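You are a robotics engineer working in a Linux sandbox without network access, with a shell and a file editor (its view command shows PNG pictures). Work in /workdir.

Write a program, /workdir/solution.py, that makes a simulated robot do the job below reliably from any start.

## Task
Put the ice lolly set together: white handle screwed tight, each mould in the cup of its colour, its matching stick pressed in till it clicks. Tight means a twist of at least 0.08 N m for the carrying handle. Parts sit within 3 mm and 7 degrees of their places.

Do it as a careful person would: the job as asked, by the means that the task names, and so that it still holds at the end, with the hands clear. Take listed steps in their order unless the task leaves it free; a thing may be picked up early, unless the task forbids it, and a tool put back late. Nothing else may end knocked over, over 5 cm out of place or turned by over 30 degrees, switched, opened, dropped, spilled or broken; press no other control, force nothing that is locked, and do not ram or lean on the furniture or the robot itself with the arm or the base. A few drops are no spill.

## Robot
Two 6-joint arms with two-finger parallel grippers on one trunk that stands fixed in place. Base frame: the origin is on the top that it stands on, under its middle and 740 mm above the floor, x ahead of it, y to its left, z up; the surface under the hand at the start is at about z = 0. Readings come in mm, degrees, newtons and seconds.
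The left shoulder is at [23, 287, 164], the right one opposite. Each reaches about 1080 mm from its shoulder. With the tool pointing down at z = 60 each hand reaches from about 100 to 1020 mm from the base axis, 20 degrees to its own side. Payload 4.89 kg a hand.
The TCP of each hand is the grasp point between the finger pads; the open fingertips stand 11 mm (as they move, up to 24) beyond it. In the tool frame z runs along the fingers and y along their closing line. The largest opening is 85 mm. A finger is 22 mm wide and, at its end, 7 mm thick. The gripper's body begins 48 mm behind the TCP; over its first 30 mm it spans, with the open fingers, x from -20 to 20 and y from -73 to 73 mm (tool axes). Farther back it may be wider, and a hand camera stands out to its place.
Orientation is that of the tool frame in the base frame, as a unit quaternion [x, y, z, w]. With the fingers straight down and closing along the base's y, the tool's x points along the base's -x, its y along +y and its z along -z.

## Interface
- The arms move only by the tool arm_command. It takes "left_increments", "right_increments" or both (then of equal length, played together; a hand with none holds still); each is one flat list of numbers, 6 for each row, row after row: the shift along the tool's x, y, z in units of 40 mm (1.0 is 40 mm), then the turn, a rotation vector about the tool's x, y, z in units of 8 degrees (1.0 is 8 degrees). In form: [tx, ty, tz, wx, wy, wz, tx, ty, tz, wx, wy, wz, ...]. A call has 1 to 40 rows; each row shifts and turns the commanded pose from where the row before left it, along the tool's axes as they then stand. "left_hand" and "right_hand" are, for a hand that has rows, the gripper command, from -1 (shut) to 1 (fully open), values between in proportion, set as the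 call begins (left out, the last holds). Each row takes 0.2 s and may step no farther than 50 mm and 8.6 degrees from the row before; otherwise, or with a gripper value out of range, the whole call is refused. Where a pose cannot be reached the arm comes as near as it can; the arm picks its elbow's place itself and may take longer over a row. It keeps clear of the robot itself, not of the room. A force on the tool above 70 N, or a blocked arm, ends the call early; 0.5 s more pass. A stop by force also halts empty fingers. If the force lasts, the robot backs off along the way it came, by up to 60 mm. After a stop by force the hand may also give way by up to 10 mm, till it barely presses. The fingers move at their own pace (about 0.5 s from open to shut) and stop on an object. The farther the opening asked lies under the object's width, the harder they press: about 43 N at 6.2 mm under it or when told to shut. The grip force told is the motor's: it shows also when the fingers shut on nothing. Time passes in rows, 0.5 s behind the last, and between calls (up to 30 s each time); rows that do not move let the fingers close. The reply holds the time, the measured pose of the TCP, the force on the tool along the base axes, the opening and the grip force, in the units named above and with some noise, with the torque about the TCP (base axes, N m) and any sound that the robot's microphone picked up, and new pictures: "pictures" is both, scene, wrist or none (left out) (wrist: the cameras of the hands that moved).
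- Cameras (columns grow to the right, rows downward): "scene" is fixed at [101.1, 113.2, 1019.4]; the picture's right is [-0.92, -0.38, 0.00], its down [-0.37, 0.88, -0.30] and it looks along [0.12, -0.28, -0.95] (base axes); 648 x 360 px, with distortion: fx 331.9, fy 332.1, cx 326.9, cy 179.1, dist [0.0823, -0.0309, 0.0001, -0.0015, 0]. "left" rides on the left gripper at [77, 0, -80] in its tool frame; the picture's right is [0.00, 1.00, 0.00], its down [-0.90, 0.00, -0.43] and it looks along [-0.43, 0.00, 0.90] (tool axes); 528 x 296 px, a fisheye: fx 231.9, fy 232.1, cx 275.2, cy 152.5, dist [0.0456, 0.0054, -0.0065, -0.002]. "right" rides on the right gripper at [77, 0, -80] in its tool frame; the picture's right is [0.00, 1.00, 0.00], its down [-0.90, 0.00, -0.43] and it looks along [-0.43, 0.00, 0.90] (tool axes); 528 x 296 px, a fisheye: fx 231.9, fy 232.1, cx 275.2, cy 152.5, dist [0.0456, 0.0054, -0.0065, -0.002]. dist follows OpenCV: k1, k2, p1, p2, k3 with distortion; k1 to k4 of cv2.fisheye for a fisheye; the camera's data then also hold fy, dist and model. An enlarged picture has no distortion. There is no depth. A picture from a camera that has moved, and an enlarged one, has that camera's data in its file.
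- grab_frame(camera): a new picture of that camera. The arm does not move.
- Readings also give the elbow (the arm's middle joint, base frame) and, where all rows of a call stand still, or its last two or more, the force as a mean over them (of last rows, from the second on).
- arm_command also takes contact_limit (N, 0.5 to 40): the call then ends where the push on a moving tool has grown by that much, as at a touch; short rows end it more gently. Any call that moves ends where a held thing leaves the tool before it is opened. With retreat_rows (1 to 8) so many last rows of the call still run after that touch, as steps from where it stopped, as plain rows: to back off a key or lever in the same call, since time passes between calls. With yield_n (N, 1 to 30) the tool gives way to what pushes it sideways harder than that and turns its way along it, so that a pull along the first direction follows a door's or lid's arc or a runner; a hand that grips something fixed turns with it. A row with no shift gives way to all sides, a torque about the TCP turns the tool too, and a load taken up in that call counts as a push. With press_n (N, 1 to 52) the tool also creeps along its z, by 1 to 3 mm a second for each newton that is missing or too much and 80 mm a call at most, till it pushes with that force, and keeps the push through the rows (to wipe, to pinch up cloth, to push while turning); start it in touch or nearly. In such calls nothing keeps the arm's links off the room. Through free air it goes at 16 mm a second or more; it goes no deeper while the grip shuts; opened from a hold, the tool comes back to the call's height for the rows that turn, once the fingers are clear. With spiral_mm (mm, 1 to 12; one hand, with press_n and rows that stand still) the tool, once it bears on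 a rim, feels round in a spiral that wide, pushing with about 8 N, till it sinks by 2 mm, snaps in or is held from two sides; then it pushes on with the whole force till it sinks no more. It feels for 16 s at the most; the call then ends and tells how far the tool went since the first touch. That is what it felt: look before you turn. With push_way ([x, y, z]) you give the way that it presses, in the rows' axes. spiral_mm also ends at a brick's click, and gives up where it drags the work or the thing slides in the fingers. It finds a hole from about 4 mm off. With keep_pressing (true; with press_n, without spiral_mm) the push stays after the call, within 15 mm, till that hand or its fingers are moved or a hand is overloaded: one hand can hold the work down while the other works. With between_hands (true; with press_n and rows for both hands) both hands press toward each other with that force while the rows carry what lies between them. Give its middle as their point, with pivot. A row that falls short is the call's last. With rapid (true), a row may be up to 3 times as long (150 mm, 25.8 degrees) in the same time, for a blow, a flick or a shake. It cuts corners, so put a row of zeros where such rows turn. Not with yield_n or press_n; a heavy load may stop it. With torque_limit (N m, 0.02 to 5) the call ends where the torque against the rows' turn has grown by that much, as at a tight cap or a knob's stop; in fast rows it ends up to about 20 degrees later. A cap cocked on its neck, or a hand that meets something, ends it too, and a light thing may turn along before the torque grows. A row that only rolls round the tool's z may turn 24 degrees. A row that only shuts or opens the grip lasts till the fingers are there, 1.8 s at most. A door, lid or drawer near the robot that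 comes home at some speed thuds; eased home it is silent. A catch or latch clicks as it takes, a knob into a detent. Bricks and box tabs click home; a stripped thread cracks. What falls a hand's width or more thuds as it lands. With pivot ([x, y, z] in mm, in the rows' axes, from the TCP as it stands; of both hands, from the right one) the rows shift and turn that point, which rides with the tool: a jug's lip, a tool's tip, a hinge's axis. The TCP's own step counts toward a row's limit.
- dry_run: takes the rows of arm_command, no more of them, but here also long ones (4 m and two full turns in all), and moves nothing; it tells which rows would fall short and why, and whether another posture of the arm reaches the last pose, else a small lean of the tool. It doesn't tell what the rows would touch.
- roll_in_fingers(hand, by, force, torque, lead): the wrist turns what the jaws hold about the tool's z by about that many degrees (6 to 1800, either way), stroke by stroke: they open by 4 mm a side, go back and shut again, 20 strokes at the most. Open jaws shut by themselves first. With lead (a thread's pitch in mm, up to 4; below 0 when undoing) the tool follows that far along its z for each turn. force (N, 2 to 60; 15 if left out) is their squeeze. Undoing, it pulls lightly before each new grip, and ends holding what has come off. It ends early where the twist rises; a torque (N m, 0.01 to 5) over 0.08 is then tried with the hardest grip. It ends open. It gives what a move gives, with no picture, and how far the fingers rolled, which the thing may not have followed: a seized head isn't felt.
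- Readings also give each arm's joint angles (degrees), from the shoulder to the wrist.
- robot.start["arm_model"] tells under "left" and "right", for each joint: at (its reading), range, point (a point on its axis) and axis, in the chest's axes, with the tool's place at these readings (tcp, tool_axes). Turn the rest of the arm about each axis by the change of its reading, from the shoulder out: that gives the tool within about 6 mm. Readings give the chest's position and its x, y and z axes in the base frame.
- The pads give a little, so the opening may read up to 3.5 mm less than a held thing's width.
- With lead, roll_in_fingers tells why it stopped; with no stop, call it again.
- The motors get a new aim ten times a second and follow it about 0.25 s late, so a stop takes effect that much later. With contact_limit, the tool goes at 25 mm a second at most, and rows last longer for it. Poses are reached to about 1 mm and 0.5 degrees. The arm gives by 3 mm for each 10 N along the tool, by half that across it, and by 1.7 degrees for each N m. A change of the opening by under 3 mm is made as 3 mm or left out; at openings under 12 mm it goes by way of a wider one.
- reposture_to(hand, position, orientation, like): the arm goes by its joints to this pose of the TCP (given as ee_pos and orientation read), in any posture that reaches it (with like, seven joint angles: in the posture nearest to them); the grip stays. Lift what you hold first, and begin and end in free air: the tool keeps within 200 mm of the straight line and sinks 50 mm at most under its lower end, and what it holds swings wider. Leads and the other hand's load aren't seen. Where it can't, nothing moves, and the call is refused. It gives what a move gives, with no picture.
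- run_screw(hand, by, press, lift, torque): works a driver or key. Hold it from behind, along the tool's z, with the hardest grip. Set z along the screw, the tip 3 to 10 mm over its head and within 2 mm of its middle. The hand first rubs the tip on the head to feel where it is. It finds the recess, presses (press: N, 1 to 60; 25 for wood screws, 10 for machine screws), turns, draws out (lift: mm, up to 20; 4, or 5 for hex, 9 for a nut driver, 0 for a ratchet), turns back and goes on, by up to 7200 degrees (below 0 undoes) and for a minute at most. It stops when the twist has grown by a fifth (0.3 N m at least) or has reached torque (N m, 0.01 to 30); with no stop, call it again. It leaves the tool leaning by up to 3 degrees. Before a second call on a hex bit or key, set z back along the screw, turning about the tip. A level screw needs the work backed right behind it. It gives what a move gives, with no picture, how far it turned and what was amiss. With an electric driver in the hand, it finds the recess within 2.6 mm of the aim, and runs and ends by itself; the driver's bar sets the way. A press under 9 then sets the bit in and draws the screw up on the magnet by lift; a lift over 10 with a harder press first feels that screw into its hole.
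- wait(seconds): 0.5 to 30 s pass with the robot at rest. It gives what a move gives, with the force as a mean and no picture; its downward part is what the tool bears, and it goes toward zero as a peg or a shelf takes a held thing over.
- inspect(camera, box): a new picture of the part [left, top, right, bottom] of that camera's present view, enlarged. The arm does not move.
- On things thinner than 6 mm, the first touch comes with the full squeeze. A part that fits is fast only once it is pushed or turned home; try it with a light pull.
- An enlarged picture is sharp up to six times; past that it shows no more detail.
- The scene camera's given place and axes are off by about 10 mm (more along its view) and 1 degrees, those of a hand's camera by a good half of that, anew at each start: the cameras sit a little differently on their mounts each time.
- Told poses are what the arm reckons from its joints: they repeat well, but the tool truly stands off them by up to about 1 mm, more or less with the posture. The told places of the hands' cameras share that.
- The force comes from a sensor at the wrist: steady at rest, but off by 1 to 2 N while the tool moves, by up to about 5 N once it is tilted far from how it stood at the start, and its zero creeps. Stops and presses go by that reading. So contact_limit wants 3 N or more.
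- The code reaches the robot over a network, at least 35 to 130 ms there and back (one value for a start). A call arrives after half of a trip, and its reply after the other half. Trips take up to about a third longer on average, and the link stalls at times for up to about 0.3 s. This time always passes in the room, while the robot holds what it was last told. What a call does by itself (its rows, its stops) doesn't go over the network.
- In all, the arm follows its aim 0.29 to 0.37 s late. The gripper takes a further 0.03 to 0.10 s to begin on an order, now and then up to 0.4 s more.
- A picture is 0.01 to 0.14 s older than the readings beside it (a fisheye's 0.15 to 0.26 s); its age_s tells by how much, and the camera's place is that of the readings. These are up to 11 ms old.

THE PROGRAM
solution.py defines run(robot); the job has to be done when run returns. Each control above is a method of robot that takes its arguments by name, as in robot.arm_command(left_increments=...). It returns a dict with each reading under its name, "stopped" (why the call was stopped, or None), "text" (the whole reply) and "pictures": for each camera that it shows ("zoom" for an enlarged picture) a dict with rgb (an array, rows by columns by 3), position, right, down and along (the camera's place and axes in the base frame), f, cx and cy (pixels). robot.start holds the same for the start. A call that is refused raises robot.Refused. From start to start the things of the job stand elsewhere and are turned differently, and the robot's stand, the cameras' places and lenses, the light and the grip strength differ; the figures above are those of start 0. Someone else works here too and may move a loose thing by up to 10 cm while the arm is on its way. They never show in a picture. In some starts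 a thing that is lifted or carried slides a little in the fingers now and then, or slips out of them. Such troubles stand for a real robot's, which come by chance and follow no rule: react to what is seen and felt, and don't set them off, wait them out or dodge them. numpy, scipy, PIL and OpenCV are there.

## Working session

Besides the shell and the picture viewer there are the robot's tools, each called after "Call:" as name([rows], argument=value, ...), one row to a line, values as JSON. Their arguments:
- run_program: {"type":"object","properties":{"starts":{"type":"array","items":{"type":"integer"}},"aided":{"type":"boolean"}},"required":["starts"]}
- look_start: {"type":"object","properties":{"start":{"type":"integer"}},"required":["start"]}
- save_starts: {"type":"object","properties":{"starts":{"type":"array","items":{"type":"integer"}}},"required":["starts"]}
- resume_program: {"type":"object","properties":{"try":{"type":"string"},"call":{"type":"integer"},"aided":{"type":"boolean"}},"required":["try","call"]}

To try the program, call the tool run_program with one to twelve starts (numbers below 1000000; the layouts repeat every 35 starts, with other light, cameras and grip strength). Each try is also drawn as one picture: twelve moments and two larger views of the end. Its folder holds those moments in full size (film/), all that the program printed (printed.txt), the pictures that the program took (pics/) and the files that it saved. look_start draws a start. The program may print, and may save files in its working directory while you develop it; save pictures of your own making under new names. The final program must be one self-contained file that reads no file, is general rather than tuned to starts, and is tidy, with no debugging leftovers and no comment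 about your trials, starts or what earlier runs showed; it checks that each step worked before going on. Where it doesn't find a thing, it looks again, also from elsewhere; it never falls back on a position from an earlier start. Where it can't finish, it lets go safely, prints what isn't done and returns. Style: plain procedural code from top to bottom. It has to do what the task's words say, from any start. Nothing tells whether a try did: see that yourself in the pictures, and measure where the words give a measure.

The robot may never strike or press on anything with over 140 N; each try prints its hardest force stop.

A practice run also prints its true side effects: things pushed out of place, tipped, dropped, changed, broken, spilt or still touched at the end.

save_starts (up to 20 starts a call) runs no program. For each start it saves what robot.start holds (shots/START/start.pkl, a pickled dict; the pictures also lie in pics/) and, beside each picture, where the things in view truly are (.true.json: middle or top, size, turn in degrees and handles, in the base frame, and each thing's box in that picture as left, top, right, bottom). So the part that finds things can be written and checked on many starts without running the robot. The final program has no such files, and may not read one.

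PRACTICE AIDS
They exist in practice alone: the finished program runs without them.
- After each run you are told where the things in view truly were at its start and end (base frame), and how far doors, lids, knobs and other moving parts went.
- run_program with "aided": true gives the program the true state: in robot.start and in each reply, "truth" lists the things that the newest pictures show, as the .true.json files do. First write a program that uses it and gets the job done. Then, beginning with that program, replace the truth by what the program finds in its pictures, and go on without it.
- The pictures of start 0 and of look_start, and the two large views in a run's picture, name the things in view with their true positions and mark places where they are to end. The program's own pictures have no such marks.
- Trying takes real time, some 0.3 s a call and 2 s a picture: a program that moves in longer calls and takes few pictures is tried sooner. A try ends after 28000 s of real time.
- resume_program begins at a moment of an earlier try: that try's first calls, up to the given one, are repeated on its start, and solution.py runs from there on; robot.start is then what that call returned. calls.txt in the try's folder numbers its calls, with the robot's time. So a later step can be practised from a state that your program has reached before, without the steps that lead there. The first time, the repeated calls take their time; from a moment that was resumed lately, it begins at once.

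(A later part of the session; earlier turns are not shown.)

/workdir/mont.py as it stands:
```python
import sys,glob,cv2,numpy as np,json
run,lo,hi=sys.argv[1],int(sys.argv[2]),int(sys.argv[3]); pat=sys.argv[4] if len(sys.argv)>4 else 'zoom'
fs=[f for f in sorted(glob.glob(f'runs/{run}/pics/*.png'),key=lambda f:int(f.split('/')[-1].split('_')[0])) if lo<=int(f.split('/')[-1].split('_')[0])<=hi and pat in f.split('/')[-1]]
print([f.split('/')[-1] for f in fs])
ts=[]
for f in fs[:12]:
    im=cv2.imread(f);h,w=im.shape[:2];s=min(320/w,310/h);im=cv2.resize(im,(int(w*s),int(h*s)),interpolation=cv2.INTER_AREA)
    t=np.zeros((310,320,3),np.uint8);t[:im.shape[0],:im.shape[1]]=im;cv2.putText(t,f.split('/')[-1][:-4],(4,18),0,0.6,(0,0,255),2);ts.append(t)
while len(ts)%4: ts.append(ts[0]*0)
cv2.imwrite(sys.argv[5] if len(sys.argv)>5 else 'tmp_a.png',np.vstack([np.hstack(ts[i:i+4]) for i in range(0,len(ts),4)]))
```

```bash
cd /workdir && wc -l src/*.py && cat src/c_grasp.py
```

```text
  448 src/a_motion.py
   93 src/b_camera.py
  151 src/b_find.py
  160 src/b_fit.py
  184 src/c_grasp.py
  104 src/c_survey.py
  409 src/d_handle.py
   88 src/dev_log.py
   23 src/dev_truth.py
   61 src/exp1.py
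   22 src/exp2.py
   25 src/exp3.py
   22 src/exp4.py
   48 src/exp5.py
   10 src/exp6.py
 1848 total


# ---------------------------------------------------------------- choosing grasps and places

# For a part held by its top end: where the fingertips come on its axis, and the opening to take and leave it with.
TOP_GRASP = {"mould": (19, 48), "stick": (19, 30), "handle": (31, 44)}
# For a part picked up from the side: places on its axis, the best first, with the opening to take it with.
SIDE_GRASPS = {"mould": [(-14, 50), (-26, 46), (22, 52)], "stick": [(-28, 24), (-20, 24), (-36, 24), (30, 34)],
               "handle": [(-5, 32), (-22, 32), (12, 32), (45, 46)]}
LOOK_GAP = 40   # how far short of a grasp the hand stops to look
ENTRY = {"handle": 12, "mould": 18, "stick": 51}   # how far above its seat a part begins to go in
HOVER = 22      # how far above that it is aimed
ROLLS = np.arange(0, 360, 15)


def top_grasp(name, roll, lean=0):
    """The tool's pose in the part's frame when it holds the part by the top end."""
    return shift(z=TOP_GRASP[kind(name)][0] + 11.5) @ turn(z=roll) @ turn(y=180 + lean) @ shift(z=-12)


def held_by_top(in_hand):
    return in_hand[2, 2] < -0.9 and in_hand[2, 3] > 20


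def rate(hand, ways, width, load=None, ignore=()):
    """The least clearance on each of several short ways of the tool (steps, ways, 4, 4), with the other arm parked;
    very low where a step is out of reach."""
    parked = solve(OTHER[hand], [PARK[OTHER[hand]]])[0][0]
    q, gap = None, np.inf
    for goals in ways:
        q, good = solve(hand, goals, q)
        gap = np.minimum(gap, np.where(good, clearance(hand, q, width, load, ignore, parked), -1000.0))
    return gap


def approach(goals, backs):
    """The ways that lead along the tool's axis to the goals."""
    return [goals @ shift(z=-back) for back in backs]


def rate_rolls(hand, name, in_hand):
    """For each turn of a held part about its axis: the tool's pose at the part's place, and the clearance there."""
    goals = np.array([place(name) @ turn(z=roll) @ inv(in_hand) for roll in ROLLS])
    ways = [shift(z=rise) @ goals for rise in (0, 25, 50, ENTRY[kind(name)] + HOVER)]
    return goals, rate(hand, ways, TOP_GRASP[kind(name)][1], ignore=[name])


def choose_roll(hand):
    """How to turn a held part about its axis to set it in.  Sticks go parallel, as in the leaflet, where they can."""
    name, in_hand = held[hand]
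    goals, gap = rate_rolls(hand, name, in_hand)
    if gap.max() < 1.5:
        return None
    outward = goals[:, :2, 0] @ (place(name) - things["stand"])[:2, 3] / CUP_CIRCLE
    score = np.minimum(gap, 10) + 3 * outward + 12 * (ROLLS % 180 == 0) * (kind(name) == "stick")
    score += np.minimum(rate(hand, [shift(z=100) @ goals], 85), 60) / 20
    if kind(name) == "handle":
        score -= np.maximum(arms[hand]["roll sense"] * solve(hand, goals)[0][:, 5] - 40, 0) / 10
    return ROLLS[np.where(gap < 1.5, -np.inf, score).argmax()]


def near_place(name):
    """Whether a loose part stands in its place already, though perhaps not pressed home."""
    off = things[name][:3, 3] - place(name)[:3, 3]
    return np.hypot(*off[:2]) < 5 and off[2] < 9 and things[name][2, 2] > 0.98


def list_grasps(name):
    """Ways to pick up a part: the tool's pose in the part's frame, the opening, and how awkward it is."""
    pose = things[name]
    axis = pose[:3, 2]
    grasps = []
    if axis[2] > 0.4:
        rolls = range(0, 360, 90 if kind(name) == "stick" else 20)
        leans = (0,) if kind(name) == "handle" else (0, -10, 10, -20, 20)
        grasps += [(top_grasp(name, roll, lean), TOP_GRASP[kind(name)][1], abs(lean) / 2)
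                   for roll in rolls for lean in leans]
    if near_place(name):
        return grasps
    for lean, spacing in ((0, 360), (14, 45), (28, 24), (40, 24), (52, 24)):
        for heading in np.degrees(np.arctan2(axis[1], axis[0])) + np.arange(0, 360, spacing):
            way = (turn(z=heading) @ turn(y=lean))[:3, :3] @ -UP
            for rank, (spot, opening) in enumerate(SIDE_GRASPS[kind(name)]):
                grasp = inv(pose) @ frame(pose[:3, 3] + spot * axis, way, axis + 1e-3 * pose[:3, 0]) @ shift(z=-15)
                hard_to_pass_on = spot > 15 or not 80 < angle(way, -axis) < 160
                cost = 10 + rank + lean / 7 + 14 * abs(way @ np.cross(axis, UP)) + 30 * hard_to_pass_on
                grasps += [(grasp @ turn(z=flip + skew), opening + abs(skew) / 4, cost + abs(skew) / 2)
                           for flip in (0, 180) for skew in (0, -20, 20)]
    return grasps


def rate_grasps(hand, name, listed):
    """Those of the listed grasps for which that hand has room, each with its merit, which is 18 at the most."""
    grasps, openings, costs = map(np.array, zip(*listed))
    clear = rate(hand, [things[name] @ grasps], openings) > 0
    if not clear.any():
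        return []
    grasps, openings, costs, goals = grasps[clear], openings[clear], costs[clear], things[name] @ grasps[clear]
    gaps = rate(hand, approach(goals, (100, LOOK_GAP, 20, 0)), openings, ignore=[name])
    room = np.minimum(rate(hand, approach(goals, [100]), openings), 40)
    lifted = rate(hand, [shift(z=rise) @ goals for rise in (0, 25, 50, 80)], 15, ignore=[name])
    merits = np.min([3 * gaps - 12, gaps, 0 * gaps + 14], axis=0) + room / 10 + np.clip(2 * lifted, -60, 0) - costs
    return list(zip(merits[gaps > 1], grasps[gaps > 1], openings[gaps > 1]))


def way_out(hand, tool, name, in_hand):
    """The tool's poses on the first stretch with a part that it has gripped.  One that stands is drawn out along its
    axis; one that lies is lifted, but first dragged along the table if it lies under or against something."""
    axis = (tool @ in_hand)[:3, 2]
    if held_by_top(in_hand) or axis[2] > 0.8:
        return line(tool, shift(*axis * (60 if kind(name) == "stick" else 25)) @ tool, 25)
    drags = np.vstack([[0, 0]] + [length * RING[::4] for length in (20, 45, 80)])
    steps = [(share, 6) for share in (0.2, 0.4, 0.6, 0.8, 1)] + [(1, rise) for rise in (20, 35, 50, 70)]
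    ways = np.array([[shift(*share * drag, rise) @ tool for drag in drags] for share, rise in steps])
    gaps = rate(hand, ways, 15, (name, in_hand), ignore=[name])
    best = np.argmax(np.minimum(gaps, 4) - np.linalg.norm(drags, axis=1) / 25)
    return list(ways[:, best] if best else ways[[6, 8], 0])


def can_fetch(robot, hand, name, grasp):
    """Whether the arm can get to a grasp, and take the part away from there."""
    park(robot, OTHER[hand])
    goal = things[name] @ grasp
    way = find_way(hand, goal @ shift(z=-100))
    onward = approach(goal, (100, 70, 40, 20, 0)) + way_out(hand, goal, name, inv(grasp))
    return bool(way) and in_reach(robot, hand, way[::len(way) // 25 + 1] + onward)


def choose_grasp(robot, name):
    """The hand, the tool's pose in the part's frame, and the opening with which to pick up a part.  The more often it
    has gone wrong, the more the choice is varied."""
    listed, options, refused = sorted(list_grasps(name), key=lambda grasp: grasp[2]), [], 0
    cramped = {hand: 10 - np.clip(rate_rolls(hand, name, inv(top_grasp(name, 0)))[1].max(), -20, 10) for hand in HANDS}
    while listed:
        batch, listed = listed[:100], listed[100:]
        for hand in HANDS:
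            far_side = 2 * (SIDE[hand] * (things[name][1, 3] - 60) < 0)
            for merit, grasp, opening in rate_grasps(hand, name, batch):
                setter = hand if held_by_top(inv(grasp)) else OTHER[hand]
                change = DICE.uniform(0, 3 * max(setbacks[name] - 1, 0))
                options.append((merit - far_side - cramped[setter] + change, hand, grasp, opening))
        options.sort(key=lambda option: option[0])
        while options and refused < 30 and (not listed or options[-1][0] > 14 - listed[0][2]):
            _, hand, grasp, opening = options.pop()
            if can_fetch(robot, hand, name, grasp):
                return hand, grasp, opening
            refused += 1
    raise Failed(f"no way to take hold of the {name}")


def choose_meeting(giver):
    """Where to pass a part on: its pose, and the taker's tool pose in the part's frame; None if it can't be done."""
    name, in_hand = held[giver]
    taker, tool, opening = OTHER[giver], inv(in_hand), TOP_GRASP[kind(name)][1]
    square = frame([0, 0, 0], UP, -tool[:3, 2] + 1e-3 * tool[:3, 0])
    slant = angle(tool[:3, 2], -UP) / 2
    spots = np.array([(x, y, z, heading, lean) for x in (260, 340, 420) for y in range(-320, 321, 80)
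                      for z in (130, 190, 260) for heading in (-25, 0, 25) for lean in (-10, 5)])
    poses = np.array([shift(x, y, z) @ turn(z=90 * SIDE[taker] + heading) @ turn(y=slant + lean)
                      for x, y, z, heading, lean in spots]) @ turn(z=180) @ inv(square)
    gaps = rate(giver, approach(poses @ tool, (0, 70)), 30, held[giver])
    spots, poses, gaps = spots[gaps > 15], poses[gaps > 15], gaps[gaps > 15]
    if len(spots) == 0:
        return None
    postures, width = solve(giver, poses @ tool)[0], now[giver + "_width"]
    mine, radii, link = robot_spheres(giver, postures, width + 20)
    gripping = robot_spheres(giver, postures, width)[0][:, link == 6]
    below = poses[:, :3, 3] * [1, 1, 0] + 30 * UP
    open_table = np.min([distance_to(other, pose, below) for other, pose in things.items()], axis=0)
    options = []
    for roll in (90, -90):
        grasp = square @ top_grasp(name, roll)
        ways = approach(poses @ grasp, (100, 0))
        gap = np.minimum(gaps, rate(taker, ways, opening))
        for goals in ways:
            theirs, their_radii, their_link = robot_spheres(taker, solve(taker, goals)[0], opening)
            my_arm, their_arm = link < 6, their_link < 6
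            gap = np.min([gap, gap_between(mine, radii, theirs, their_radii) + 14,
                          gap_between(gripping, radii[link == 6], theirs, their_radii) + 14,
                          gap_between(mine[:, my_arm], radii[my_arm], theirs, their_radii) - 10,
                          gap_between(mine, radii, theirs[:, their_arm], their_radii[their_arm]) - 10], axis=0)
        scores = np.minimum(gap, 35) + np.minimum(open_table, 70) / 3 - spots[:, 2] / 10 - np.abs(spots[:, 3]) / 25
        options += [(score, pose, grasp) for score, pose, room in zip(scores, poses, gap) if room > 15]
    return max(options, key=lambda option: option[0])[1:] if options else None
```

```bash
cd /workdir && ls runs/041_start313/pics | grep png | sort -n | tr '\n' ' ' | cut -c1-3000; echo; python mont.py 041_start313 395 468 png tmp_a.png
```

```text
000_left.png 000_right.png 000_scene.png 006_left.png 008_left.png 011_left.png 013_left.png 017_right.png 020_right.png 023_right.png 026_right.png 029_zoom.png 031_zoom.png 036_zoom.png 038_zoom.png 047_zoom.png 060_zoom.png 069_zoom.png 071_zoom.png 073_zoom.png 127_zoom.png 133_zoom.png 140_zoom.png 142_zoom.png 144_zoom.png 152_zoom.png 158_zoom.png 165_zoom.png 167_zoom.png 170_zoom.png 177_zoom.png 184_zoom.png 190_zoom.png 193_zoom.png 195_zoom.png 202_zoom.png 209_zoom.png 215_zoom.png 219_zoom.png 221_zoom.png 228_zoom.png 235_zoom.png 241_zoom.png 243_zoom.png 245_zoom.png 253_zoom.png 258_zoom.png 265_zoom.png 267_zoom.png 269_zoom.png 276_zoom.png 283_zoom.png 294_zoom.png 301_zoom.png 303_zoom.png 311_zoom.png 317_zoom.png 328_zoom.png 335_zoom.png 337_zoom.png 345_zoom.png 351_zoom.png 362_zoom.png 369_zoom.png 371_zoom.png 379_zoom.png 385_zoom.png 394_right.png 396_right.png 398_right.png 400_right.png 403_left.png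 405_left.png 407_left.png 409_left.png 416_zoom.png 422_zoom.png 425_zoom.png 432_zoom.png 439_zoom.png 449_zoom.png 457_zoom.png 459_zoom.png 466_zoom.png 470_left.png 472_left.png 475_left.png 477_left.png 480_right.png 482_right.png 484_right.png 486_right.png 489_right.png 491_right.png 494_right.png 496_right.png 499_left.png 501_left.png 503_left.png 505_left.png 508_left.png 510_left.png 512_left.png 515_left.png 518_right.png 520_right.png 522_right.png 524_right.png 527_right.png 529_right.png 531_right.png 533_right.png 537_left.png 539_left.png 541_left.png 543_left.png 546_left.png 548_left.png 550_left.png 552_left.png 555_right.png 557_right.png 560_right.png 562_right.png 565_right.png 567_right.png 569_right.png 571_right.png 574_left.png 576_left.png 578_left.png 580_left.png 584_left.png 586_left.png 588_left.png 590_left.png 593_right.png 595_right.png 597_right.png 599_right.png 

['396_right.png', '398_right.png', '400_right.png', '403_left.png', '405_left.png', '407_left.png', '409_left.png', '416_zoom.png', '422_zoom.png', '425_zoom.png', '432_zoom.png', '439_zoom.png', '449_zoom.png', '457_zoom.png', '459_zoom.png', '466_zoom.png']
```

```bash
cd /workdir && cat src/d_handle.py
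```

```text
# ---------------------------------------------------------------- holding parts

# How far a held part may be off, along and about the tool's axes: as it was gripped, and once it has slid.
AS_GRIPPED = (2, 1.5, 3, 0.5, 1.5, 0.5)
SLID = (4, 2, 4, 0.7, 5, 0.5)


def raise_hand(robot, hand, height):
    """Takes the tool straight up, as near to that height as it gets."""
    pose = tool_pose(hand)
    goals = np.array([shift(z=rise) @ pose for rise in np.arange(0, max(height - pose[2, 3], 0) + 10, 10)])
    q, good = solve(hand, goals, joints(hand))
    gaps = np.where(good, clearance(hand, q, now[hand + "_width"], held.get(hand), ignore=["stand", *done]), -1000)
    blocked = np.flatnonzero(gaps < min(gaps[0] - 2, 1))
    last = blocked[0] - 1 if len(blocked) else len(goals) - 1
    if last > 0:
        slide(robot, hand, goals[last], step=30)


def back_off(robot, hand, distance):
    slide(robot, hand, tool_pose(hand) @ shift(z=-distance))


def held_pose(hand):
    return tool_pose(hand) @ held[hand][1]


def has_hold(robot, hand):
    """Whether there is something between the fingers.  If they do not press, they are shut anew first."""
    if now[hand + "_grip_force"] < 8:
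        set_opening(robot, hand, 0)
    return now[hand + "_width"] > 2.5


def check_hold(robot, hand):
    if not has_hold(robot, hand):
        raise Failed(f"the {held.pop(hand)[0]} has left the {hand} hand")


def grip(robot, hand, name, pose):
    """Shuts the fingers on a part, which they centre and square.  Tells whether they have it."""
    in_hand = inv(tool_pose(hand)) @ pose
    width = set_opening(robot, hand, 0)
    axis = unit(in_hand[:3, 2] * [1, 0, 1])
    spot = np.dot([0, 0, 10] - in_hand[:3, 3], axis)
    least, most = {"mould": (28, 42), "stick": (10, 22) if spot > 0 else (2.5, 12),
                   "handle": (25, 38) if spot > 25 else (12, 19)}[kind(name)]
    if not least < width < most:
        return False
    edgewise = kind(name) == "stick" and width > (15 if spot > 0 else 7)
    held[hand] = (name, frame(in_hand[:3, 3] * [1, 0, 1], axis, [0, 1, 0] if edgewise else np.cross([0, 1, 0], axis)))
    return True


def let_go(robot, hand, opening):
    set_opening(robot, hand, opening)
    things[held[hand][0]] = held_pose(hand)
    del held[hand]


def find_in_hand(views, hand):
    """Measures how a part sits in the fingers: much as before, unless it has plainly slid.  Tells if it is seen."""
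    name, in_hand = held[hand]
    tool = tool_pose(hand)
    pose = fit(views, name, tool @ in_hand, AS_GRIPPED, tool, reaches=(4, 3, 2, 2, 1.5, 1, 1))
    to_beat = support(views, name, pose) + 0.12
    if to_beat < 0.85:
        offsets = np.mgrid[-15:16:3, 0:1, -12:31:3].reshape(3, -1).T @ tool[:3, :3].T
        swung = [tool @ shift(z=10) @ turn(y=swing) @ shift(z=-10) @ in_hand for swing in range(-42, 43, 7)]
        rough = sorted((match(views, name, start, offsets) for start in swung), key=lambda option: -option[0])[:3]
        for start in [pose] + [start for _, start in rough]:
            slid = fit(views, name, start, SLID, tool)
            if support(views, name, slid) > to_beat:
                pose, to_beat = slid, support(views, name, slid)
    seen = support(views, name, pose) > 0.3
    if seen:
        held[hand] = (name, inv(tool) @ pose)
    return seen


def look_closely(robot, hand, name):
    """Fits a loose part's pose anew from close by.  From afar, its two ends may have been mistaken for each other."""
    views = [close_view(robot, hand, extent(name, things[name]), 8)]
    end_for_end = things[name] @ turn(x=180)
    resting = at_rest(name, end_for_end)
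    poses = [fit(views, name, start, (9, 9, 0.3, 0.5, 0.5, 9))
             for start in (things[name], end_for_end if resting is None else resting)]
    shares = np.array([support(views, name, pose) for pose in poses]) - [0, 0.08]
    if shares.max() < 0.42:
        raise Failed(f"the {name} is not where it was")
    things[name] = poses[shares.argmax()]


def pick_up(robot, name):
    """Takes hold of a loose part, after a close look at it.  Gives the hand."""
    for _ in range(3):
        hand, grasp, opening = choose_grasp(robot, name)
        set_opening(robot, hand, opening)
        planned = things[name]
        travel(robot, hand, planned @ grasp @ shift(z=-100), rest=0)
        slide(robot, hand, planned @ grasp @ shift(z=-LOOK_GAP), rest=2)
        look_closely(robot, hand, name)
        if alike(planned, things[name], 5, 8):
            break
        back_off(robot, hand, 60)
    else:
        raise Failed(f"it is not clear how the {name} lies")
    goal = things[name] @ grasp
    slide(robot, hand, goal @ shift(z=-LOOK_GAP), rest=0)
    slide(robot, hand, goal, step=5, contact_limit=4)
    if not alike(tool_pose(hand), goal, 4, 3):
        back_off(robot, hand, LOOK_GAP)
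        raise Failed(f"something is in the way of the {name}")
    if not grip(robot, hand, name, things[name]):
        set_opening(robot, hand, max(opening, now[hand + "_width"] + 10))
        back_off(robot, hand, LOOK_GAP)
        raise Failed(f"the {hand} hand missed the {name}")
    del things[name]
    return hand


def lift(robot, hand):
    """Lifts a part that has just been gripped till it hangs clear of the others."""
    follow(robot, hand, way_out(hand, tool_pose(hand), *held[hand]), rest=0)
    check_hold(robot, hand)
    raise_hand(robot, hand, tool_pose(hand)[2, 3] + 95 - lowest(held[hand][0], held_pose(hand)))
    check_hold(robot, hand)


def put_down(robot, hand):
    """Sets a held part down on a free spot of the table."""
    name, in_hand = held[hand]
    park(robot, OTHER[hand])
    attitude = turn(y=180)
    if held_by_top(in_hand):
        attitude = turn(y=120) if kind(name) == "stick" else inv(in_hand @ shift(*inv(in_hand)[:3, 3]))
    height = 25 - lowest(name, attitude @ in_hand)
    goals = np.array([shift(x, y, height) @ turn(z=heading) @ attitude for heading in range(0, 360, 60)
                      for x in range(160, 441, 40) for y in range(-400, 201, 40)])
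    middles = (goals @ in_hand)[:, :3, 3] * [1, 1, 0] + 20 * UP
    room = np.min([distance_to(other, pose, middles) - 50 for other, pose in things.items()], axis=0)
    room = np.minimum(room, rate(hand, [shift(z=rise) @ goals for rise in (80, 0, -25)], 85) + 15)
    goal = goals[np.argmax(np.minimum(room, 50) - np.linalg.norm(middles - tool_pose(hand)[:3, 3], axis=1) / 30)]
    travel(robot, hand, shift(z=80) @ goal)
    slide(robot, hand, shift(z=15) @ goal, rest=0)
    slide(robot, hand, shift(z=-35) @ goal, step=4, contact_limit=3)
    let_go(robot, hand, now[hand + "_width"] + 25)
    back_off(robot, hand, LOOK_GAP)
    raise_hand(robot, hand, 200)


def give_up_grip(robot, hand):
    """Sets down a part that is held to no avail, so that it is looked for and picked up again."""
    name = held[hand][0]
    put_down(robot, hand)
    raise Failed(f"the {name} has to be taken anew")


def meet(robot, giver):
    """Holds a part out to the other hand, which comes up and looks.  Gives that hand's grasp, in the part's frame."""
    name, taker = held[giver][0], OTHER[giver]
    for _ in range(3):
        park(robot, taker)
        meeting = choose_meeting(giver)
        if meeting is None:
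            break
        pose, grasp = meeting
        set_opening(robot, taker, TOP_GRASP[kind(name)][1] + 8)
        travel(robot, giver, pose @ inv(held[giver][1]))
        travel(robot, taker, pose @ grasp @ shift(z=-100), rest=0)
        slide(robot, taker, pose @ grasp @ shift(z=-LOOK_GAP), rest=2)
        seen = has_hold(robot, giver) and find_in_hand([close_view(robot, taker, extent(name, pose), 12)], giver)
        if seen and alike(pose, held_pose(giver), 8, 8):
            return grasp
        back_off(robot, taker, 60)
        check_hold(robot, giver)
    give_up_grip(robot, giver)


def hand_over(robot, giver):
    """Passes a part to the other hand, which takes it by its top end.  Gives that hand."""
    name, taker = held[giver][0], OTHER[giver]
    grasp = meet(robot, giver)
    goal, opening = held_pose(giver) @ grasp, now[taker + "_width"]
    slide(robot, taker, goal @ shift(z=-LOOK_GAP), rest=0)
    slide(robot, taker, goal, step=5, contact_limit=4)
    if not (alike(tool_pose(taker), goal, 5, 3) and grip(robot, taker, name, held_pose(giver))):
        set_opening(robot, taker, opening)
        back_off(robot, taker, 80)
        raise Failed(f"the {taker} hand did not get the {name}")
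    set_opening(robot, giver, now[giver + "_width"] + 20)
    del held[giver]
    back_off(robot, giver, 70)
    check_hold(robot, taker)
    return taker


# ---------------------------------------------------------------- setting parts in

def find_stand_again(views):
    """Fits the stand's place anew: much as before, unless it has plainly moved or turned."""
    moved = fit(views, "stand", things["stand"], ON_TABLE)
    span = 12 if support(views, "cups", moved) > 0.45 else 180
    turned = max((moved @ turn(z=yaw) for yaw in range(-span, span, 2)), key=lambda pose: support(views, "cups", pose))
    poses = [fit(views, "stand", pose, ON_TABLE, reaches=(2, 1.5, 1, 1)) for pose in (things["stand"], turned)]
    shares = np.array([support(views, "stand", pose) + support(views, "cups", pose) for pose in poses]) + [0.1, 0]
    if shares.max() < 0.6:
        raise Failed("the stand is not where it was")
    move_stand(poses[shares.argmax()])


def look_at_stand(robot, hand, points):
    """Takes a close view of the stand and of the points, and fits the stand's place anew."""
    views = [close_view(robot, hand, np.vstack([extent("stand", things["stand"]), points]))]
    find_stand_again(views)
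    return views


def aim(robot, hand):
    """Brings a held part over its place, by what the camera sees of both.  Gives the tool's pose at the seat."""
    name = held[hand][0]
    park(robot, OTHER[hand])
    check_hold(robot, hand)
    seen = find_in_hand([close_view(robot, hand, extent(name, held_pose(hand)), 12)], hand)
    roll = choose_roll(hand) if seen else None
    if roll is None:
        give_up_grip(robot, hand)
    seat, hover = place(name) @ turn(z=roll), shift(z=ENTRY[kind(name)] + HOVER)
    travel(robot, hand, shift(z=max(73, 150 - seat[2, 3])) @ seat @ inv(held[hand][1]), rest=2)
    for _ in range(5):
        check_hold(robot, hand)
        stand = things["stand"]
        views = look_at_stand(robot, hand, extent(name, held_pose(hand)))
        if not alike(stand, things["stand"], 20, 20):
            raise Failed("the stand has moved")
        find_in_hand(views, hand)
        seat = place(name) @ turn(z=roll)
        if kind(name) == "stick":
            mould = name.replace("stick", "mould")
            found = fit(views, mould, place(mould), (1, 1, 0.1, 1, 1, 0.1), reaches=(3, 2, 1.5, 1, 1))
            seat[:2, 3] = (found @ shift(z=41))[:2, 3]
        if alike(hover @ seat, held_pose(hand), 4, 4):
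            break
        slide(robot, hand, hover @ seat @ inv(held[hand][1]), rest=2)
    return seat @ inv(held[hand][1])


def height_over_seat(hand):
    return held_pose(hand)[2, 3] - SEAT_HEIGHT[kind(held[hand][0])]


def press(robot, hand, force, **options):
    """Pushes straight down."""
    follow(robot, hand, [], press_n=force, push_way=list(-tool_pose(hand)[2, :3]), **options)


def set_in(robot, hand):
    """Lowers a held part into its place, till it bears there."""
    name = held[hand][0]
    clicked.discard(name)
    for _ in range(3):
        goal = aim(robot, hand)
        slide(robot, hand, shift(z=tool_pose(hand)[2, 3] - goal[2, 3]) @ goal, rest=0)
        slide(robot, hand, shift(z=ENTRY[kind(name)] + 6) @ goal)
        touched = slide(robot, hand, shift(z=-8) @ goal, step=3, contact_limit=5)
        check_hold(robot, hand)
        if touched and name not in clicked and height_over_seat(hand) > (9 if kind(name) == "handle" else 4):
            press(robot, hand, 10, rest=3, spiral_mm=4)
            check_hold(robot, hand)
        if name in clicked or (touched and height_over_seat(hand) < 9):
            return
        slide(robot, hand, shift(z=ENTRY[kind(name)] + HOVER - height_over_seat(hand)) @ tool_pose(hand))
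    raise Failed(f"the {name} does not go in")


def press_home(robot, hand):
    """Presses a stick in till it clicks: straight down, then feeling round in case it bears on the rim, then harder."""
    name = held[hand][0]
    for force, options in ((12, {}), (20, {"spiral_mm": 5}), (35, {})):
        if name not in clicked:
            press(robot, hand, force, rest=8, **options)
    return name in clicked


def twist(robot, hand, degrees, step, **options):
    """Rolls the tool about its own z.  Gives why it stopped, or None."""
    count = max(1, int(np.ceil(abs(degrees) / step)))
    rows = [0, 0, 0, 0, 0, float(degrees) / count / 8] * count + [0] * 12
    now.update(robot.arm_command(**{hand + "_increments": rows}, **options))
    return now["stopped"]


def grip_knob(robot, hand, over_knob):
    """Turns the open hand back and grips the handle's knob anew.  A grip on the way, at a right angle to the last one,
    centres the stand under the hand.  Gives the twist that the hand read while it was open."""
    for roll in (-80, -170):
        set_opening(robot, hand, TOP_GRASP["handle"][1])
        slide(robot, hand, frame(over_knob, -UP, tool_pose(hand)[:3, 0]), rest=0)
        twist(robot, hand, roll - wrist_roll(hand), 24)
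        resting = now[hand + "_ft_torque"][2]
        if not 26 < set_opening(robot, hand, 0) < 32:
            return None
    return resting


def screw_tight(robot, hand):
    """Screws the handle onto the stud, stroke by stroke.  The push keeps the stand from turning along."""
    start = tool_pose(hand)
    axis = frame((held_pose(hand) @ shift(z=-60))[:3, 3], -UP, start[:3, 0])
    first_turn = [axis @ turn(z=degrees) @ inv(axis) @ start
                  for degrees in np.arange(6, min(120, 170 - wrist_roll(hand)), 6)]
    at_end = follow(robot, hand, first_turn, press_n=8, torque_limit=0.15)
    over_knob = np.array([*axis[:2, 3], SEAT_HEIGHT["handle"] + top_grasp("handle", 0)[2, 3] + 3])
    for _ in range(9):
        resting = grip_knob(robot, hand, over_knob)
        if resting is None:
            break
        for _ in range(6 if at_end else 0):
            twist(robot, hand, 7, 2, press_n=12)
            if now[hand + "_ft_torque"][2] - resting > 0.2:
                return True
        at_end = twist(robot, hand, 165 - wrist_roll(hand), 9, press_n=10, torque_limit=0.15)
    return False


def assemble(robot, name):
    """Takes a part from where it is to its place, makes it fast, and looks whether it sits there."""
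    for hand in list(held):
        if held[hand][0] != name:
            put_down(robot, hand)
        elif setbacks[name] > 1:
            give_up_grip(robot, hand)
    if not held and name not in things:
        raise Failed(f"the {name} is not to be seen")
    seated = not held and near_place(name)
    hand = next(iter(held)) if held else pick_up(robot, name)
    if not seated:
        lift(robot, hand)
        if not held_by_top(held[hand][1]):
            hand = hand_over(robot, hand)
        set_in(robot, hand)
    fast = True
    if kind(name) == "handle":
        fast = screw_tight(robot, hand)
    elif kind(name) == "stick":
        fast = press_home(robot, hand) or (seated and height_over_seat(hand) < 3.5)   # it may have clicked before
    let_go(robot, hand, TOP_GRASP[kind(name)][1])
    back_off(robot, hand, 45)
    if not fast:
        raise Failed(f"the {name} is not fast yet")
    done.add(name)
    things[name] = place(name)
    raise_hand(robot, hand, 190)
    if not in_place(look_at_stand(robot, hand, extent(name, place(name))), name):
        raise Failed(f"the {name} does not seem to sit in its place")


# ---------------------------------------------------------------- the job

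def next_part():
    """The part to go on with.  Of the first kind that is not finished: the one in a hand, else one that has fallen onto
    the stand, else the least troublesome."""
    todo = [name for name in PARTS if name not in done and setbacks[name] < PATIENCE
            and (kind(name) != "stick" or name.replace("stick", "mould") in done)]
    todo = [name for name in todo if kind(name) == kind(todo[0])]
    on_stand = [name for name in todo if name in things and np.hypot(*(things[name] - things["stand"])[:2, 3]) < 100]
    return min(todo, key=lambda name: (name not in in_hands(), setbacks[name] - 3 * (name in on_stand)), default=None)


def recover(robot):
    """After a step that failed: takes note of what the hands still hold, and raises them."""
    now.update(robot.wait(seconds=1))
    for hand in sorted(HANDS, key=lambda hand: hand in held):
        if hand in held and not has_hold(robot, hand):
            del held[hand]
        raise_hand(robot, hand, 200)


def run(robot):
    now.update(robot.start)
    load_arms(robot.start)
    load_cameras(robot.start)
    things.update(post=np.eye(4), neighbour=shift(455, 360), walls=shift(670, -535),
                  leaflet=shift(455) @ turn(y=LEAFLET_LEAN))
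    for hand in HANDS:
        slide(robot, hand, shift(z=max(0, 350 - tool_pose(hand)[2, 3])) @ tool_pose(hand), step=45)
    while setbacks["survey"] < PATIENCE:
        name = "survey"
        try:
            survey(robot)
            if not next_part():
                break
            while name := next_part():
                assemble(robot, name)
        except (Failed, robot.Refused) as trouble:
            print(f"{name}: {trouble}")
            setbacks[name] += 1
            recover(robot)
    for hand in HANDS:
        try:
            if hand in held:
                put_down(robot, hand)
            park(robot, hand)
        except (Failed, robot.Refused) as trouble:
            print(trouble)
    missing = [name for name in PARTS if name not in done]
    print("Not done: " + ", ".join(missing) if missing else "The set is put together.")
```

```bash
cd /workdir && cat src/a_motion.py
```

```text
"""Puts the ice lolly set together: the handle first, then the moulds, then the sticks.

Everything is found with the hand cameras, by fitting the outlines of simple solids to
colour masks.  A part that lies on the table is picked up by one hand and passed to the
other, which takes it by its top end and sets it in from above.

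Lengths are in mm, angles in degrees, poses are 4 x 4 matrices in the base frame.  A part's
own z axis points up when it is in its place, and its origin is its middle.
"""
from functools import lru_cache

import cv2
import numpy as np
from scipy import ndimage
from scipy.sparse.csgraph import dijkstra
from scipy.spatial.transform import Rotation

HANDS = ("left", "right")
OTHER = {"left": "right", "right": "left"}
SIDE = {"left": 1.0, "right": -1.0}
COLOURS = ("yellow", "green", "orange", "pink", "blue", "purple")   # in the order of the cups round the stand
PARTS = ["white handle"] + [f"{colour} {part}" for part in ("mould", "stick") for colour in COLOURS]
UP = np.array([0.0, 0.0, 1.0])

# Solids, as slices (z0, z1, radius at z0, radius at z1, half size x, half size y, x, y):
# a rectangle with a round border, so a box, a cylinder or a cone.
SHAPES = {
    "mould": [(-41, 41, 15, 18.2, 0, 0, 0, 0)],
    "stick": [(-46, -1, 0.4, 0.4, 4.8, 1.6, 0, 0), (-1, 5, 12.5, 15.5, 0, 0, 0, 0),
              (5, 9, 21.8, 21.8, 0, 0, 0, 0), (9, 45.5, 2.3, 2.3, 6.5, 3.5, 0, 0)],
    "handle": [(-60, -56, 17, 17, 0, 0, 0, 0), (-56, -42, 17, 7, 0, 0, 0, 0), (-42, 29.5, 7, 7, 0, 0, 0, 0),
               (29.5, 37, 9.7, 14.8, 0, 0, 0, 0), (37, 53, 14.8, 14.8, 0, 0, 0, 0), (53, 60, 14.8, 9.6, 0, 0, 0, 0)],
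    "stand": [(3, 7.5, 88, 88, 0, 0, 0, 0), (0, 28, 80, 80, 0, 0, 0, 0), (26, 38, 4, 4, 0, 0, 0, 0)],
    "holder": [(56, 61.5, 0, 0, 66, 104, 0, 0), (0, 56, 0, 0, 66, 3, 0, 101), (0, 56, 0, 0, 66, 3, 0, -101)],
    "leaflet": [(0, 308, 0, 15, 4, 210, 4, 0)],   # with a margin toward its top
    "post": [(0, 100, 48, 48, 0, 0, 0, 0), (100, 1000, 32, 32, 0, 0, -15, 0)],   # of the robot's head camera
    "neighbour": [(0, 150, 0, 0, 250, 300, -50, 320), (0, 90, 0, 0, 120, 300, 110, 300),   # the next work place, from
                  (90, 180, 0, 0, 95, 300, 135, 300), (180, 270, 0, 0, 70, 300, 160, 300)],   # its leaflet's corner
    "walls": [(0, 1500, 0, 0, 100, 1500, 100, 0), (0, 1500, 0, 0, 1500, 100, 0, -100)],
}

LEAFLET_LEAN = 30               # from upright, away from the robot
CUP = (7.5, 28.5, 19.4, 20.7)   # z0, z1 and the radii there
CUP_CIRCLE = 60                 # the radius on which the cups stand
SEAT_HEIGHT = {"handle": 86, "mould": 49, "stick": 85}   # of a part's middle, when it is in its place
RING = np.array([(np.cos(t), np.sin(t)) for t in np.radians(np.arange(4.5, 360, 9))])
DICE = np.random.default_rng(0)

now = {}      # the latest readings
cameras = {}  # each hand camera's lens, its told and its true place on the hand, and its colour gains
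arms = {}     # each arm's joint axes, limits and collision spheres
things = {}   # name -> pose of all that stands or lies in the room
held = {}     # hand -> (name, the part's pose in the tool frame)
done = set()  # the parts that are in their places
clicked = set()   # the parts that were heard to click
setbacks = dict.fromkeys(PARTS + ["survey"], 0)   # how often each went wrong
PATIENCE = 8      # so many setbacks, and it is given up


class Failed(Exception):
    """A step did not work."""


# ---------------------------------------------------------------- geometry

def unit(v):
    return v / np.linalg.norm(v, axis=-1, keepdims=True)


def shift(x=0.0, y=0.0, z=0.0):
    pose = np.eye(4)
    pose[:3, 3] = x, y, z
    return pose


def turn(x=0.0, y=0.0, z=0.0):
    pose = np.eye(4)
    pose[:3, :3] = cv2.Rodrigues(np.radians([x, y, z]))[0]
    return pose


def frame(origin, z_axis, x_hint):
    """The pose at origin with that z axis, and with its x axis as near to x_hint as can be."""
    z = unit(np.array(z_axis, float))
    y = unit(np.cross(z, x_hint))
    pose = np.eye(4)
    pose[:3] = np.column_stack([np.cross(y, z), y, z, origin])
    return pose


def apply(pose, points):
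    return points @ np.swapaxes(pose[..., :3, :3], -1, -2) + pose[..., None, :3, 3]


def inv(pose):
    return np.linalg.inv(pose)


def angle(a, b):
    return np.degrees(np.arccos(np.clip(np.dot(unit(a), unit(b)), -1, 1)))


def step_between(a, b):
    """Shift and rotation vector that lead from pose a to pose b, in the axes of a."""
    relative = inv(a) @ b
    return relative[:3, 3], Rotation.from_matrix(relative[:3, :3]).as_rotvec(degrees=True)


def alike(a, b, distance, degrees):
    move, spin = step_between(a, b)
    return np.linalg.norm(move) < distance and np.linalg.norm(spin) < degrees


def line(a, b, step=30.0, turn_step=7.0):
    """Evenly spaced poses from a (left out) to b."""
    move, spin = step_between(a, b)
    count = int(max(1, np.ceil(np.linalg.norm(move) / step), np.ceil(np.linalg.norm(spin) / turn_step)))
    return [a @ shift(*move * i / count) @ turn(*spin * i / count) for i in range(1, count + 1)]


def kind(name):
    return name.split()[-1]


def in_hands():
    return [name for name, _ in held.values()]


# ---------------------------------------------------------------- the arms' model

def load_arms(start):
    chest = np.eye(4)
    chest[:3] = np.column_stack([*start["chest axes"], start["chest position"]])
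    moving = [0, 1, 3, 4, 5, 6]
    for hand in HANDS:
        model = start["arm_model"][hand]
        points = apply(chest, np.array(model["point"], float)[moving])
        axes = unit(np.array(model["axis"], float)[moving] @ chest[:3, :3].T)
        base, shoulder, elbow, wrist1, wrist2, flange = points
        out = unit(shoulder - base)
        tool = chest @ frame(model["tcp"], model["tool_axes"][2], model["tool_axes"][0])
        wrist3 = flange - 100 * tool[:3, 2]
        upper = elbow + out * np.dot(shoulder - elbow, out)
        links = [(0, base - 130 * UP, base + 10 * UP, 66), (1, base, shoulder + 20 * out, 64),
                 (2, shoulder, upper, 50), (2, upper + 12 * out, elbow, 62), (3, elbow, wrist1, 44),
                 (3, wrist1 - 15 * out, wrist2, 46), (4, wrist2, wrist3, 46),
                 (5, wrist2 + 0.24 * (wrist2 - wrist3), wrist2, 46), (5, wrist3 - 20 * tool[:3, 2], flange, 44)]
        spheres = [(link, *(a + (b - a) * t), radius) for link, a, b, radius in links
                   for t in np.linspace(0, 1, int(np.linalg.norm(b - a) / 45) + 2)]
        arms[hand] = {"points": points, "axes": axes, "at": np.array(model["at"], float)[moving], "tool": tool,
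                      "range": np.array(model["range"], float)[moving], "spheres": np.array(spheres),
                      "roll sense": np.sign(np.dot(axes[5], tool[:3, 2]))}


def link_poses(hand, q):
    """How each link has moved from the model's posture, for joint angles q (..., 6)."""
    arm = arms[hand]
    pose = np.broadcast_to(np.eye(4), q.shape[:-1] + (4, 4))
    poses = [pose]
    for i in range(6):
        spin = np.radians(q[..., i] - arm["at"][i])[..., None, None]
        cross = np.cross(np.eye(3), arm["axes"][i])
        joint = np.zeros(pose.shape)
        joint[..., :3, :3] = np.eye(3) + np.sin(spin) * cross + (1 - np.cos(spin)) * (cross @ cross)
        joint[..., :3, 3] = arm["points"][i] - joint[..., :3, :3] @ arm["points"][i]
        joint[..., 3, 3] = 1
        pose = pose @ joint
        poses.append(pose)
    return np.stack(poses, axis=-3)


def tool_at(hand, q):
    return link_poses(hand, q)[..., 6, :, :] @ arms[hand]["tool"]


def solve(hand, goals, seed=None):
    """Joint angles (elbow up) for tool poses (n, 4, 4), and which of them are well within the limits."""
    arm = arms[hand]
    goals = np.asarray(goals)
    if seed is None:
        reach = goals[:, :3, 3] - 242 * goals[:, :3, 2] - arm["points"][0]
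        bearing = -SIDE[hand] * np.arctan2(reach[:, 1], reach[:, 0])
        offset = np.arcsin(133 / np.maximum(np.hypot(reach[:, 0], reach[:, 1]), 140))
        q = np.tile([0.0, 5.0, 95.0, 100.0, 90.0, 0.0], (len(goals), 1))
        q[:, 0] = np.degrees(bearing - offset)
        start = tool_at(hand, q)
        roll = np.arctan2(np.sum(goals[:, :3, 0] * start[:, :3, 1], -1), np.sum(goals[:, :3, 0] * start[:, :3, 0], -1))
        q[:, 5] = np.degrees(roll) * arm["roll sense"]
    else:
        q = np.array(np.broadcast_to(seed, (len(goals), 6)))
    for _ in range(30):
        links = link_poses(hand, q)
        tool = links[:, 6] @ arm["tool"]
        spin = Rotation.from_matrix(goals[:, :3, :3] @ np.swapaxes(tool[:, :3, :3], 1, 2)).as_rotvec()
        error = np.hstack([goals[:, :3, 3] - tool[:, :3, 3], 300 * spin])
        if np.abs(error).max() < 0.02:
            break
        axes = np.einsum("njab,jb->nja", links[:, :6, :3, :3], arm["axes"])
        points = np.einsum("njab,jb->nja", links[:, :6, :3, :3], arm["points"]) + links[:, :6, :3, 3]
        jacobian = np.concatenate([np.cross(axes, tool[:, None, :3, 3] - points), 300 * axes], axis=2)
        change = np.linalg.solve(jacobian @ np.swapaxes(jacobian, 1, 2) + 25 * np.eye(6), jacobian @ error[..., None])
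        change = np.degrees(change[..., 0])
        q = q + change / np.maximum(1, np.abs(change).max(axis=1, keepdims=True) / 15)
    if seed is None:
        q[:, 5] = (q[:, 5] + 180) % 360 - 180
    inside = np.all((q > arm["range"][:, 0] + 2) & (q < arm["range"][:, 1] - 2), axis=1)
    return q, inside & (np.abs(error).max(axis=1) < 0.5) & (q[:, 2] > 18) & (np.abs(q[:, 4] - 90) < 70)


def tool_pose(hand):
    pose = shift(*now[hand + "_ee_pos"])
    pose[:3, :3] = Rotation.from_quat(now[hand + "_orientation"]).as_matrix()
    return pose


def joints(hand):
    return solve(hand, [tool_pose(hand)], np.delete(now[hand + "_joint angles"], 2))[0][0]


def wrist_roll(hand):
    """The last joint's angle, counted in the sense that screws in."""
    return arms[hand]["roll sense"] * now[hand + "_joint angles"][6]


# ---------------------------------------------------------------- clearance

def tip_depth(width):
    """How far the fingertips stand beyond the TCP at that opening."""
    return np.sqrt(57 ** 2 - (width / 2 - 7.7) ** 2) - 33


@lru_cache(maxsize=None)
def hand_spheres(width):
    """Spheres (x, y, z, radius) in the tool frame that fill the gripper and its camera."""
    tip, half = tip_depth(width), width / 2
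    spheres = [(80, 0, -98, 23), (52, 0, -115, 12), (-43, 0, -103, 27), (0, 0, -125, 40), (0, 0, -160, 40)]
    for side in (1, -1):
        spheres += [(x, side * (half + 3.5), tip - 3.5, 3.7) for x in (-7.7, 0, 7.7)]
        spheres += [(0, side * 12, -68, 23), (0, side * 22, -90, 23)]
        knuckle, heel = np.array([half + 24, tip - 51]), np.array([58, -57 - 0.33 * width])
        for x in (-1, 1):
            spheres += [(5 * x, side * (half + 6.5), tip - back, 6.8) for back in (11, 21, 31)]
            spheres += [(7 * x, side * (half + 9), tip - 45, 10)]
            spheres += [(6 * x, side * y, z, 10.5) for y, z in np.linspace(knuckle, heel, 4)]
    return np.array(spheres, float)


def part_spheres(name):
    spheres = []
    for z0, z1, r0, r1, a, b, _, _ in SHAPES[kind(name)]:
        radius = max(r0, r1) + max(a, b)
        if z1 - z0 < radius:
            around = np.radians(np.arange(0, 360, 30))
            spheres += [((radius - 4) * np.cos(t), (radius - 4) * np.sin(t), (z0 + z1) / 2, 4.5) for t in around]
        else:
            spheres += [(0, 0, z, radius) for z in np.linspace(z0 + radius / 2, z1 - radius / 2, 5)]
    return np.array(spheres, float)


def distance_to(name, pose, points):
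    """Signed distance of points from a thing's solid."""
    local = apply(inv(pose), points)
    nearest = np.full(points.shape[:-1], np.inf)
    for z0, z1, r0, r1, a, b, x, y in SHAPES[kind(name)]:
        dx, dy = np.abs(local[..., 0] - x) - a, np.abs(local[..., 1] - y) - b
        radius = np.interp(local[..., 2], [z0, z1], [r0, r1])
        across = np.hypot(np.maximum(dx, 0), np.maximum(dy, 0)) + np.minimum(np.maximum(dx, dy), 0) - radius
        along = np.maximum(z0 - local[..., 2], local[..., 2] - z1)
        outside = np.hypot(np.maximum(across, 0), np.maximum(along, 0))
        nearest = np.minimum(nearest, outside + np.minimum(np.maximum(across, along), 0))
    return nearest


def robot_spheres(hand, q, width, load=None):
    """Centres (n, m, 3), radii and link numbers of an arm's spheres; the hand is link 6, its load link 7."""
    arm = arms[hand]
    links = link_poses(hand, q)
    tool = links[:, 6] @ arm["tool"]
    numbers = arm["spheres"][:, 0].astype(int)
    centres = apply(links[:, numbers], arm["spheres"][:, None, 1:4])[:, :, 0]
    groups = [(centres, arm["spheres"][:, 4], numbers)]
    gripper = np.array([hand_spheres(round(opening)) for opening in np.atleast_1d(width)])
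    groups.append((apply(tool, gripper[..., :3]), gripper[0, :, 3], np.full(gripper.shape[1], 6)))
    if load:
        part = part_spheres(load[0])
        groups.append((apply(tool @ load[1], part[:, :3]), part[:, 3], np.full(len(part), 7)))
    return tuple(np.concatenate(column, axis=-2 if i == 0 else 0) for i, column in enumerate(zip(*groups)))


def gap_between(centres, radii, other_centres, other_radii):
    square = (np.sum(centres ** 2, -1)[..., None] + np.sum(other_centres ** 2, -1)[..., None, :]
              - 2 * centres @ np.swapaxes(other_centres, -1, -2))
    return (np.sqrt(np.maximum(square, 0)) - radii[:, None] - other_radii).min(axis=(-1, -2))


def gaps_to_all(hand, q, width, load=None, ignore=(), other_q=None):
    """The gaps, for each posture (n, 6), to the table (the first column is that of the fingers and the load), to each
    thing and to the robot, with the other arm where it is or at other_q.  Gaps to the walls count threefold, and
    those to the robot are less the margin that it keeps to itself, or a wider one for the load."""
    centres, radii, link = robot_spheres(hand, q, width, load)
    points, sizes = centres[:, link >= 2], radii[link >= 2]
    heights, tips = centres[..., 2] - radii, (link == 7) | (radii < 7)
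    gaps = [heights[:, tips].min(axis=1), heights[:, ~tips & (link >= 2)].min(axis=1)]
    gaps += [(distance_to(name, pose, points) - sizes).min(axis=1) * (3 if name == "walls" else 1)
             for name, pose in things.items() if name not in ignore]
    padded = radii + np.where(link == 7, 30, 14)
    gaps += [gap_between(centres[:, outer], padded[outer], centres[:, inner], radii[inner])
             for outer, inner in ((link >= 5, link <= 2), (link >= 6, link == 3))]
    other = OTHER[hand]
    other_q = joints(other) if other_q is None else other_q
    theirs, their_radii, _ = robot_spheres(other, other_q[None], now[other + "_width"], held.get(other))
    return np.column_stack(gaps + [gap_between(points, sizes, theirs[0], their_radii) - 10])


def clearance(hand, q, width, load=None, ignore=(), other_q=None):
    """The least gap for each posture; the fingers and the load may come close to the table."""
    gaps = gaps_to_all(hand, q, width, load, ignore, other_q)
    return np.minimum(6 * gaps[:, 0], gaps[:, 1:].min(axis=1))


# ---------------------------------------------------------------- moving

def increments(hand, poses):
    """The rows that lead the tool through the poses, as one flat list."""
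    steps = [step_between(a, b) for a, b in zip([tool_pose(hand), *poses], poses)]
    return [float(value) for move, spin in steps for value in (*move / 40, *spin / 8)]


def in_reach(robot, hand, poses):
    """Whether the robot would let the tool go through the poses."""
    return "fall short" not in robot.dry_run(**{hand + "_increments": increments(hand, poses)})["text"]


def follow(robot, hand, poses, rest=1, **options):
    """Leads the tool through the poses, a row each, and lets it settle.  Returns why it stopped, or None."""
    rows = increments(hand, poses) + [0.0] * 6 * rest
    for first in range(0, len(rows), 240):
        now.update(robot.arm_command(**{hand + "_increments": rows[first:first + 240]}, **options))
        if "heard: snap" in now["text"] and hand in held:
            clicked.add(held[hand][0])
        if now["stopped"]:
            break
    return now["stopped"]


def slide(robot, hand, goal, step=25.0, **options):
    """Moves the tool in a straight line."""
    return follow(robot, hand, line(tool_pose(hand), goal, step), **options)


def set_opening(robot, hand, width):
    follow(robot, hand, [], rest=3, **{hand + "_hand": float(np.clip(width / 42.5 - 1, -1, 1))})
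    return now[hand + "_width"]


def between(hand, a, b, step):
    """Postures from a (left out) to b, so close that the tool steps by at most that much, and by 7 degrees."""
    fine = a + (b - a) * np.linspace(0, 1, 61)[:, None]
    tool = tool_at(hand, fine)
    moves = np.linalg.norm(np.diff(tool[:, :3, 3], axis=0), axis=1) / step
    cosines = (np.einsum("nab,nab->n", tool[1:, :3, :3], tool[:-1, :3, :3]) - 1) / 2
    spins = np.degrees(np.arccos(np.clip(cosines, -1, 1))) / 7
    length = np.r_[0, np.cumsum(np.maximum(moves, spins) + 1e-9)]
    marks = np.linspace(0, length[-1], int(length[-1]) + 2)[1:]
    return a + (b - a) * np.interp(marks, length, np.linspace(0, 1, 61))[:, None]


def raised(hand, q):
    """Ways to raise the tool from a posture: straight up, aslant, or by stretching the elbow."""
    moves = [shift(z=rise) for rise in (50, 110, 200)]
    moves += [shift(*80 * way, rise) for way in RING[::10] for rise in (25, 110)]
    higher, good = solve(hand, np.array(moves) @ tool_at(hand, q), q)
    return [*higher[good], *(q - bend * np.array([0, 0, 1, 1, 0, 0]) for bend in (10, 20, 35) if q[2] - bend > 20)]


def stops_between(hand, start, goal):
    """Postures that a route might pass: over its ends, near the straight line between them, and far off it."""
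    shares = DICE.uniform(0.1, 0.9, (150, 1))
    vias = start + (goal - start) * shares
    first, last = tool_at(hand, np.array([start, goal]))[:, :3, 3]
    poses = tool_at(hand, vias[:20])
    poses[:, :3, 3] = first + (last - first) * shares[:20] + DICE.normal([0, 0, 40], 35, (20, 3))
    near, good = solve(hand, poses, vias[:20])
    far = vias + DICE.normal([0, -5, -15, -15, 0, 0], [20, 15, 15, 15, 15, 20], vias.shape)
    far = far[(np.abs(far[:, [2, 4]] - 90) < 65).all(axis=1) & (np.abs(far[:, 5]) < 170)]
    return np.vstack([*raised(hand, start), *raised(hand, goal), near[good], far])


def plan_route(hand, goal):
    """Postures to pass on a short and clear way to the goal posture; none if there is no such way.  A part is carried
    low and over the middle of the table, where it does not get far if it falls."""
    start, width, load = joints(hand), now[hand + "_width"], held.get(hand)

    def room(q):
        """The gaps, with a wish to pass over things that may have been moved unseen."""
        gaps = gaps_to_all(hand, q, width, load)
        gaps[:, 0] = np.minimum(gaps[:, 0], np.maximum(gaps[:, 0] - 70, 10))
        return gaps

    ends = [(room(q[None]), tool_at(hand, q)[:3, 3]) for q in (start, goal)]

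    def risk(q):
        """How far each posture's least gap is under 25, but for what the route's ends make unavoidable, and how far it
        takes a load out of the way."""
        gaps, way = room(q), tool_at(hand, q)[:, :3, 3]
        unavoidable = np.min([gap - 2 + np.linalg.norm(way - end, axis=1)[:, None] / 10 for gap, end in ends], axis=0)
        least = np.where(gaps < unavoidable, gaps, 25).min(axis=1, initial=25)
        astray = np.linalg.norm(way - np.clip(way, (100, -380, 0), (420, 230, 220)), axis=1) / 10 if load else 0
        return np.where(least < -1, np.inf, 25 - np.minimum(least, 4 * least - 24) + astray)

    stops = stops_between(hand, start, goal)
    stops = np.vstack([start, goal, stops[np.isfinite(risk(stops))][:90]])
    lengths = np.linalg.norm((stops[:, None] - stops) * [1, 1, 1, 0.5, 0.5, 0.3], axis=2) / 8 + 0.5
    cost = lengths + np.maximum.outer(*[risk(stops)] * 2) / 2
    tried = np.zeros(cost.shape, bool)

    def cheapest(costs):
        before, route = dijkstra(costs, indices=1, return_predecessors=True)[1], [0]
        while before[route[-1]] >= 0:
            route.append(before[route[-1]])
        return route if len(route) > 1 else []

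    for attempt in range(600):
        route = cheapest(cost)
        untried = [leg for leg in zip(route, route[1:]) if not tried[leg]]
        if not untried or (attempt > 60 and cheapest(np.where(tried, cost, np.inf))):
            break
        for a, b in untried:
            tried[a, b] = tried[b, a] = True
            cost[a, b] = cost[b, a] = lengths[a, b] + risk(between(hand, stops[a], stops[b], 15.0)).max()
    return stops[cheapest(np.where(tried, cost, np.inf))]


def find_way(hand, goal):
    """The tool's poses, a row apart, on a way to the goal that is clear of all that is known; none if there is none."""
    q, good = solve(hand, [goal])
    route = plan_route(hand, q[0]) if good[0] else []
    step = 35.0 if hand in held else 45.0
    return [pose for a, b in zip(route, route[1:]) for pose in tool_at(hand, between(hand, a, b, step))]


def travel(robot, hand, goal, rest=1):
    way = find_way(hand, goal)
    if not way:
        raise Failed(f"no clear way for the {hand} hand")
    stopped = follow(robot, hand, way, rest)
    if stopped or not alike(tool_pose(hand), goal, 5, 3):
        raise Failed(f"the {hand} hand did not arrive ({stopped})")
```

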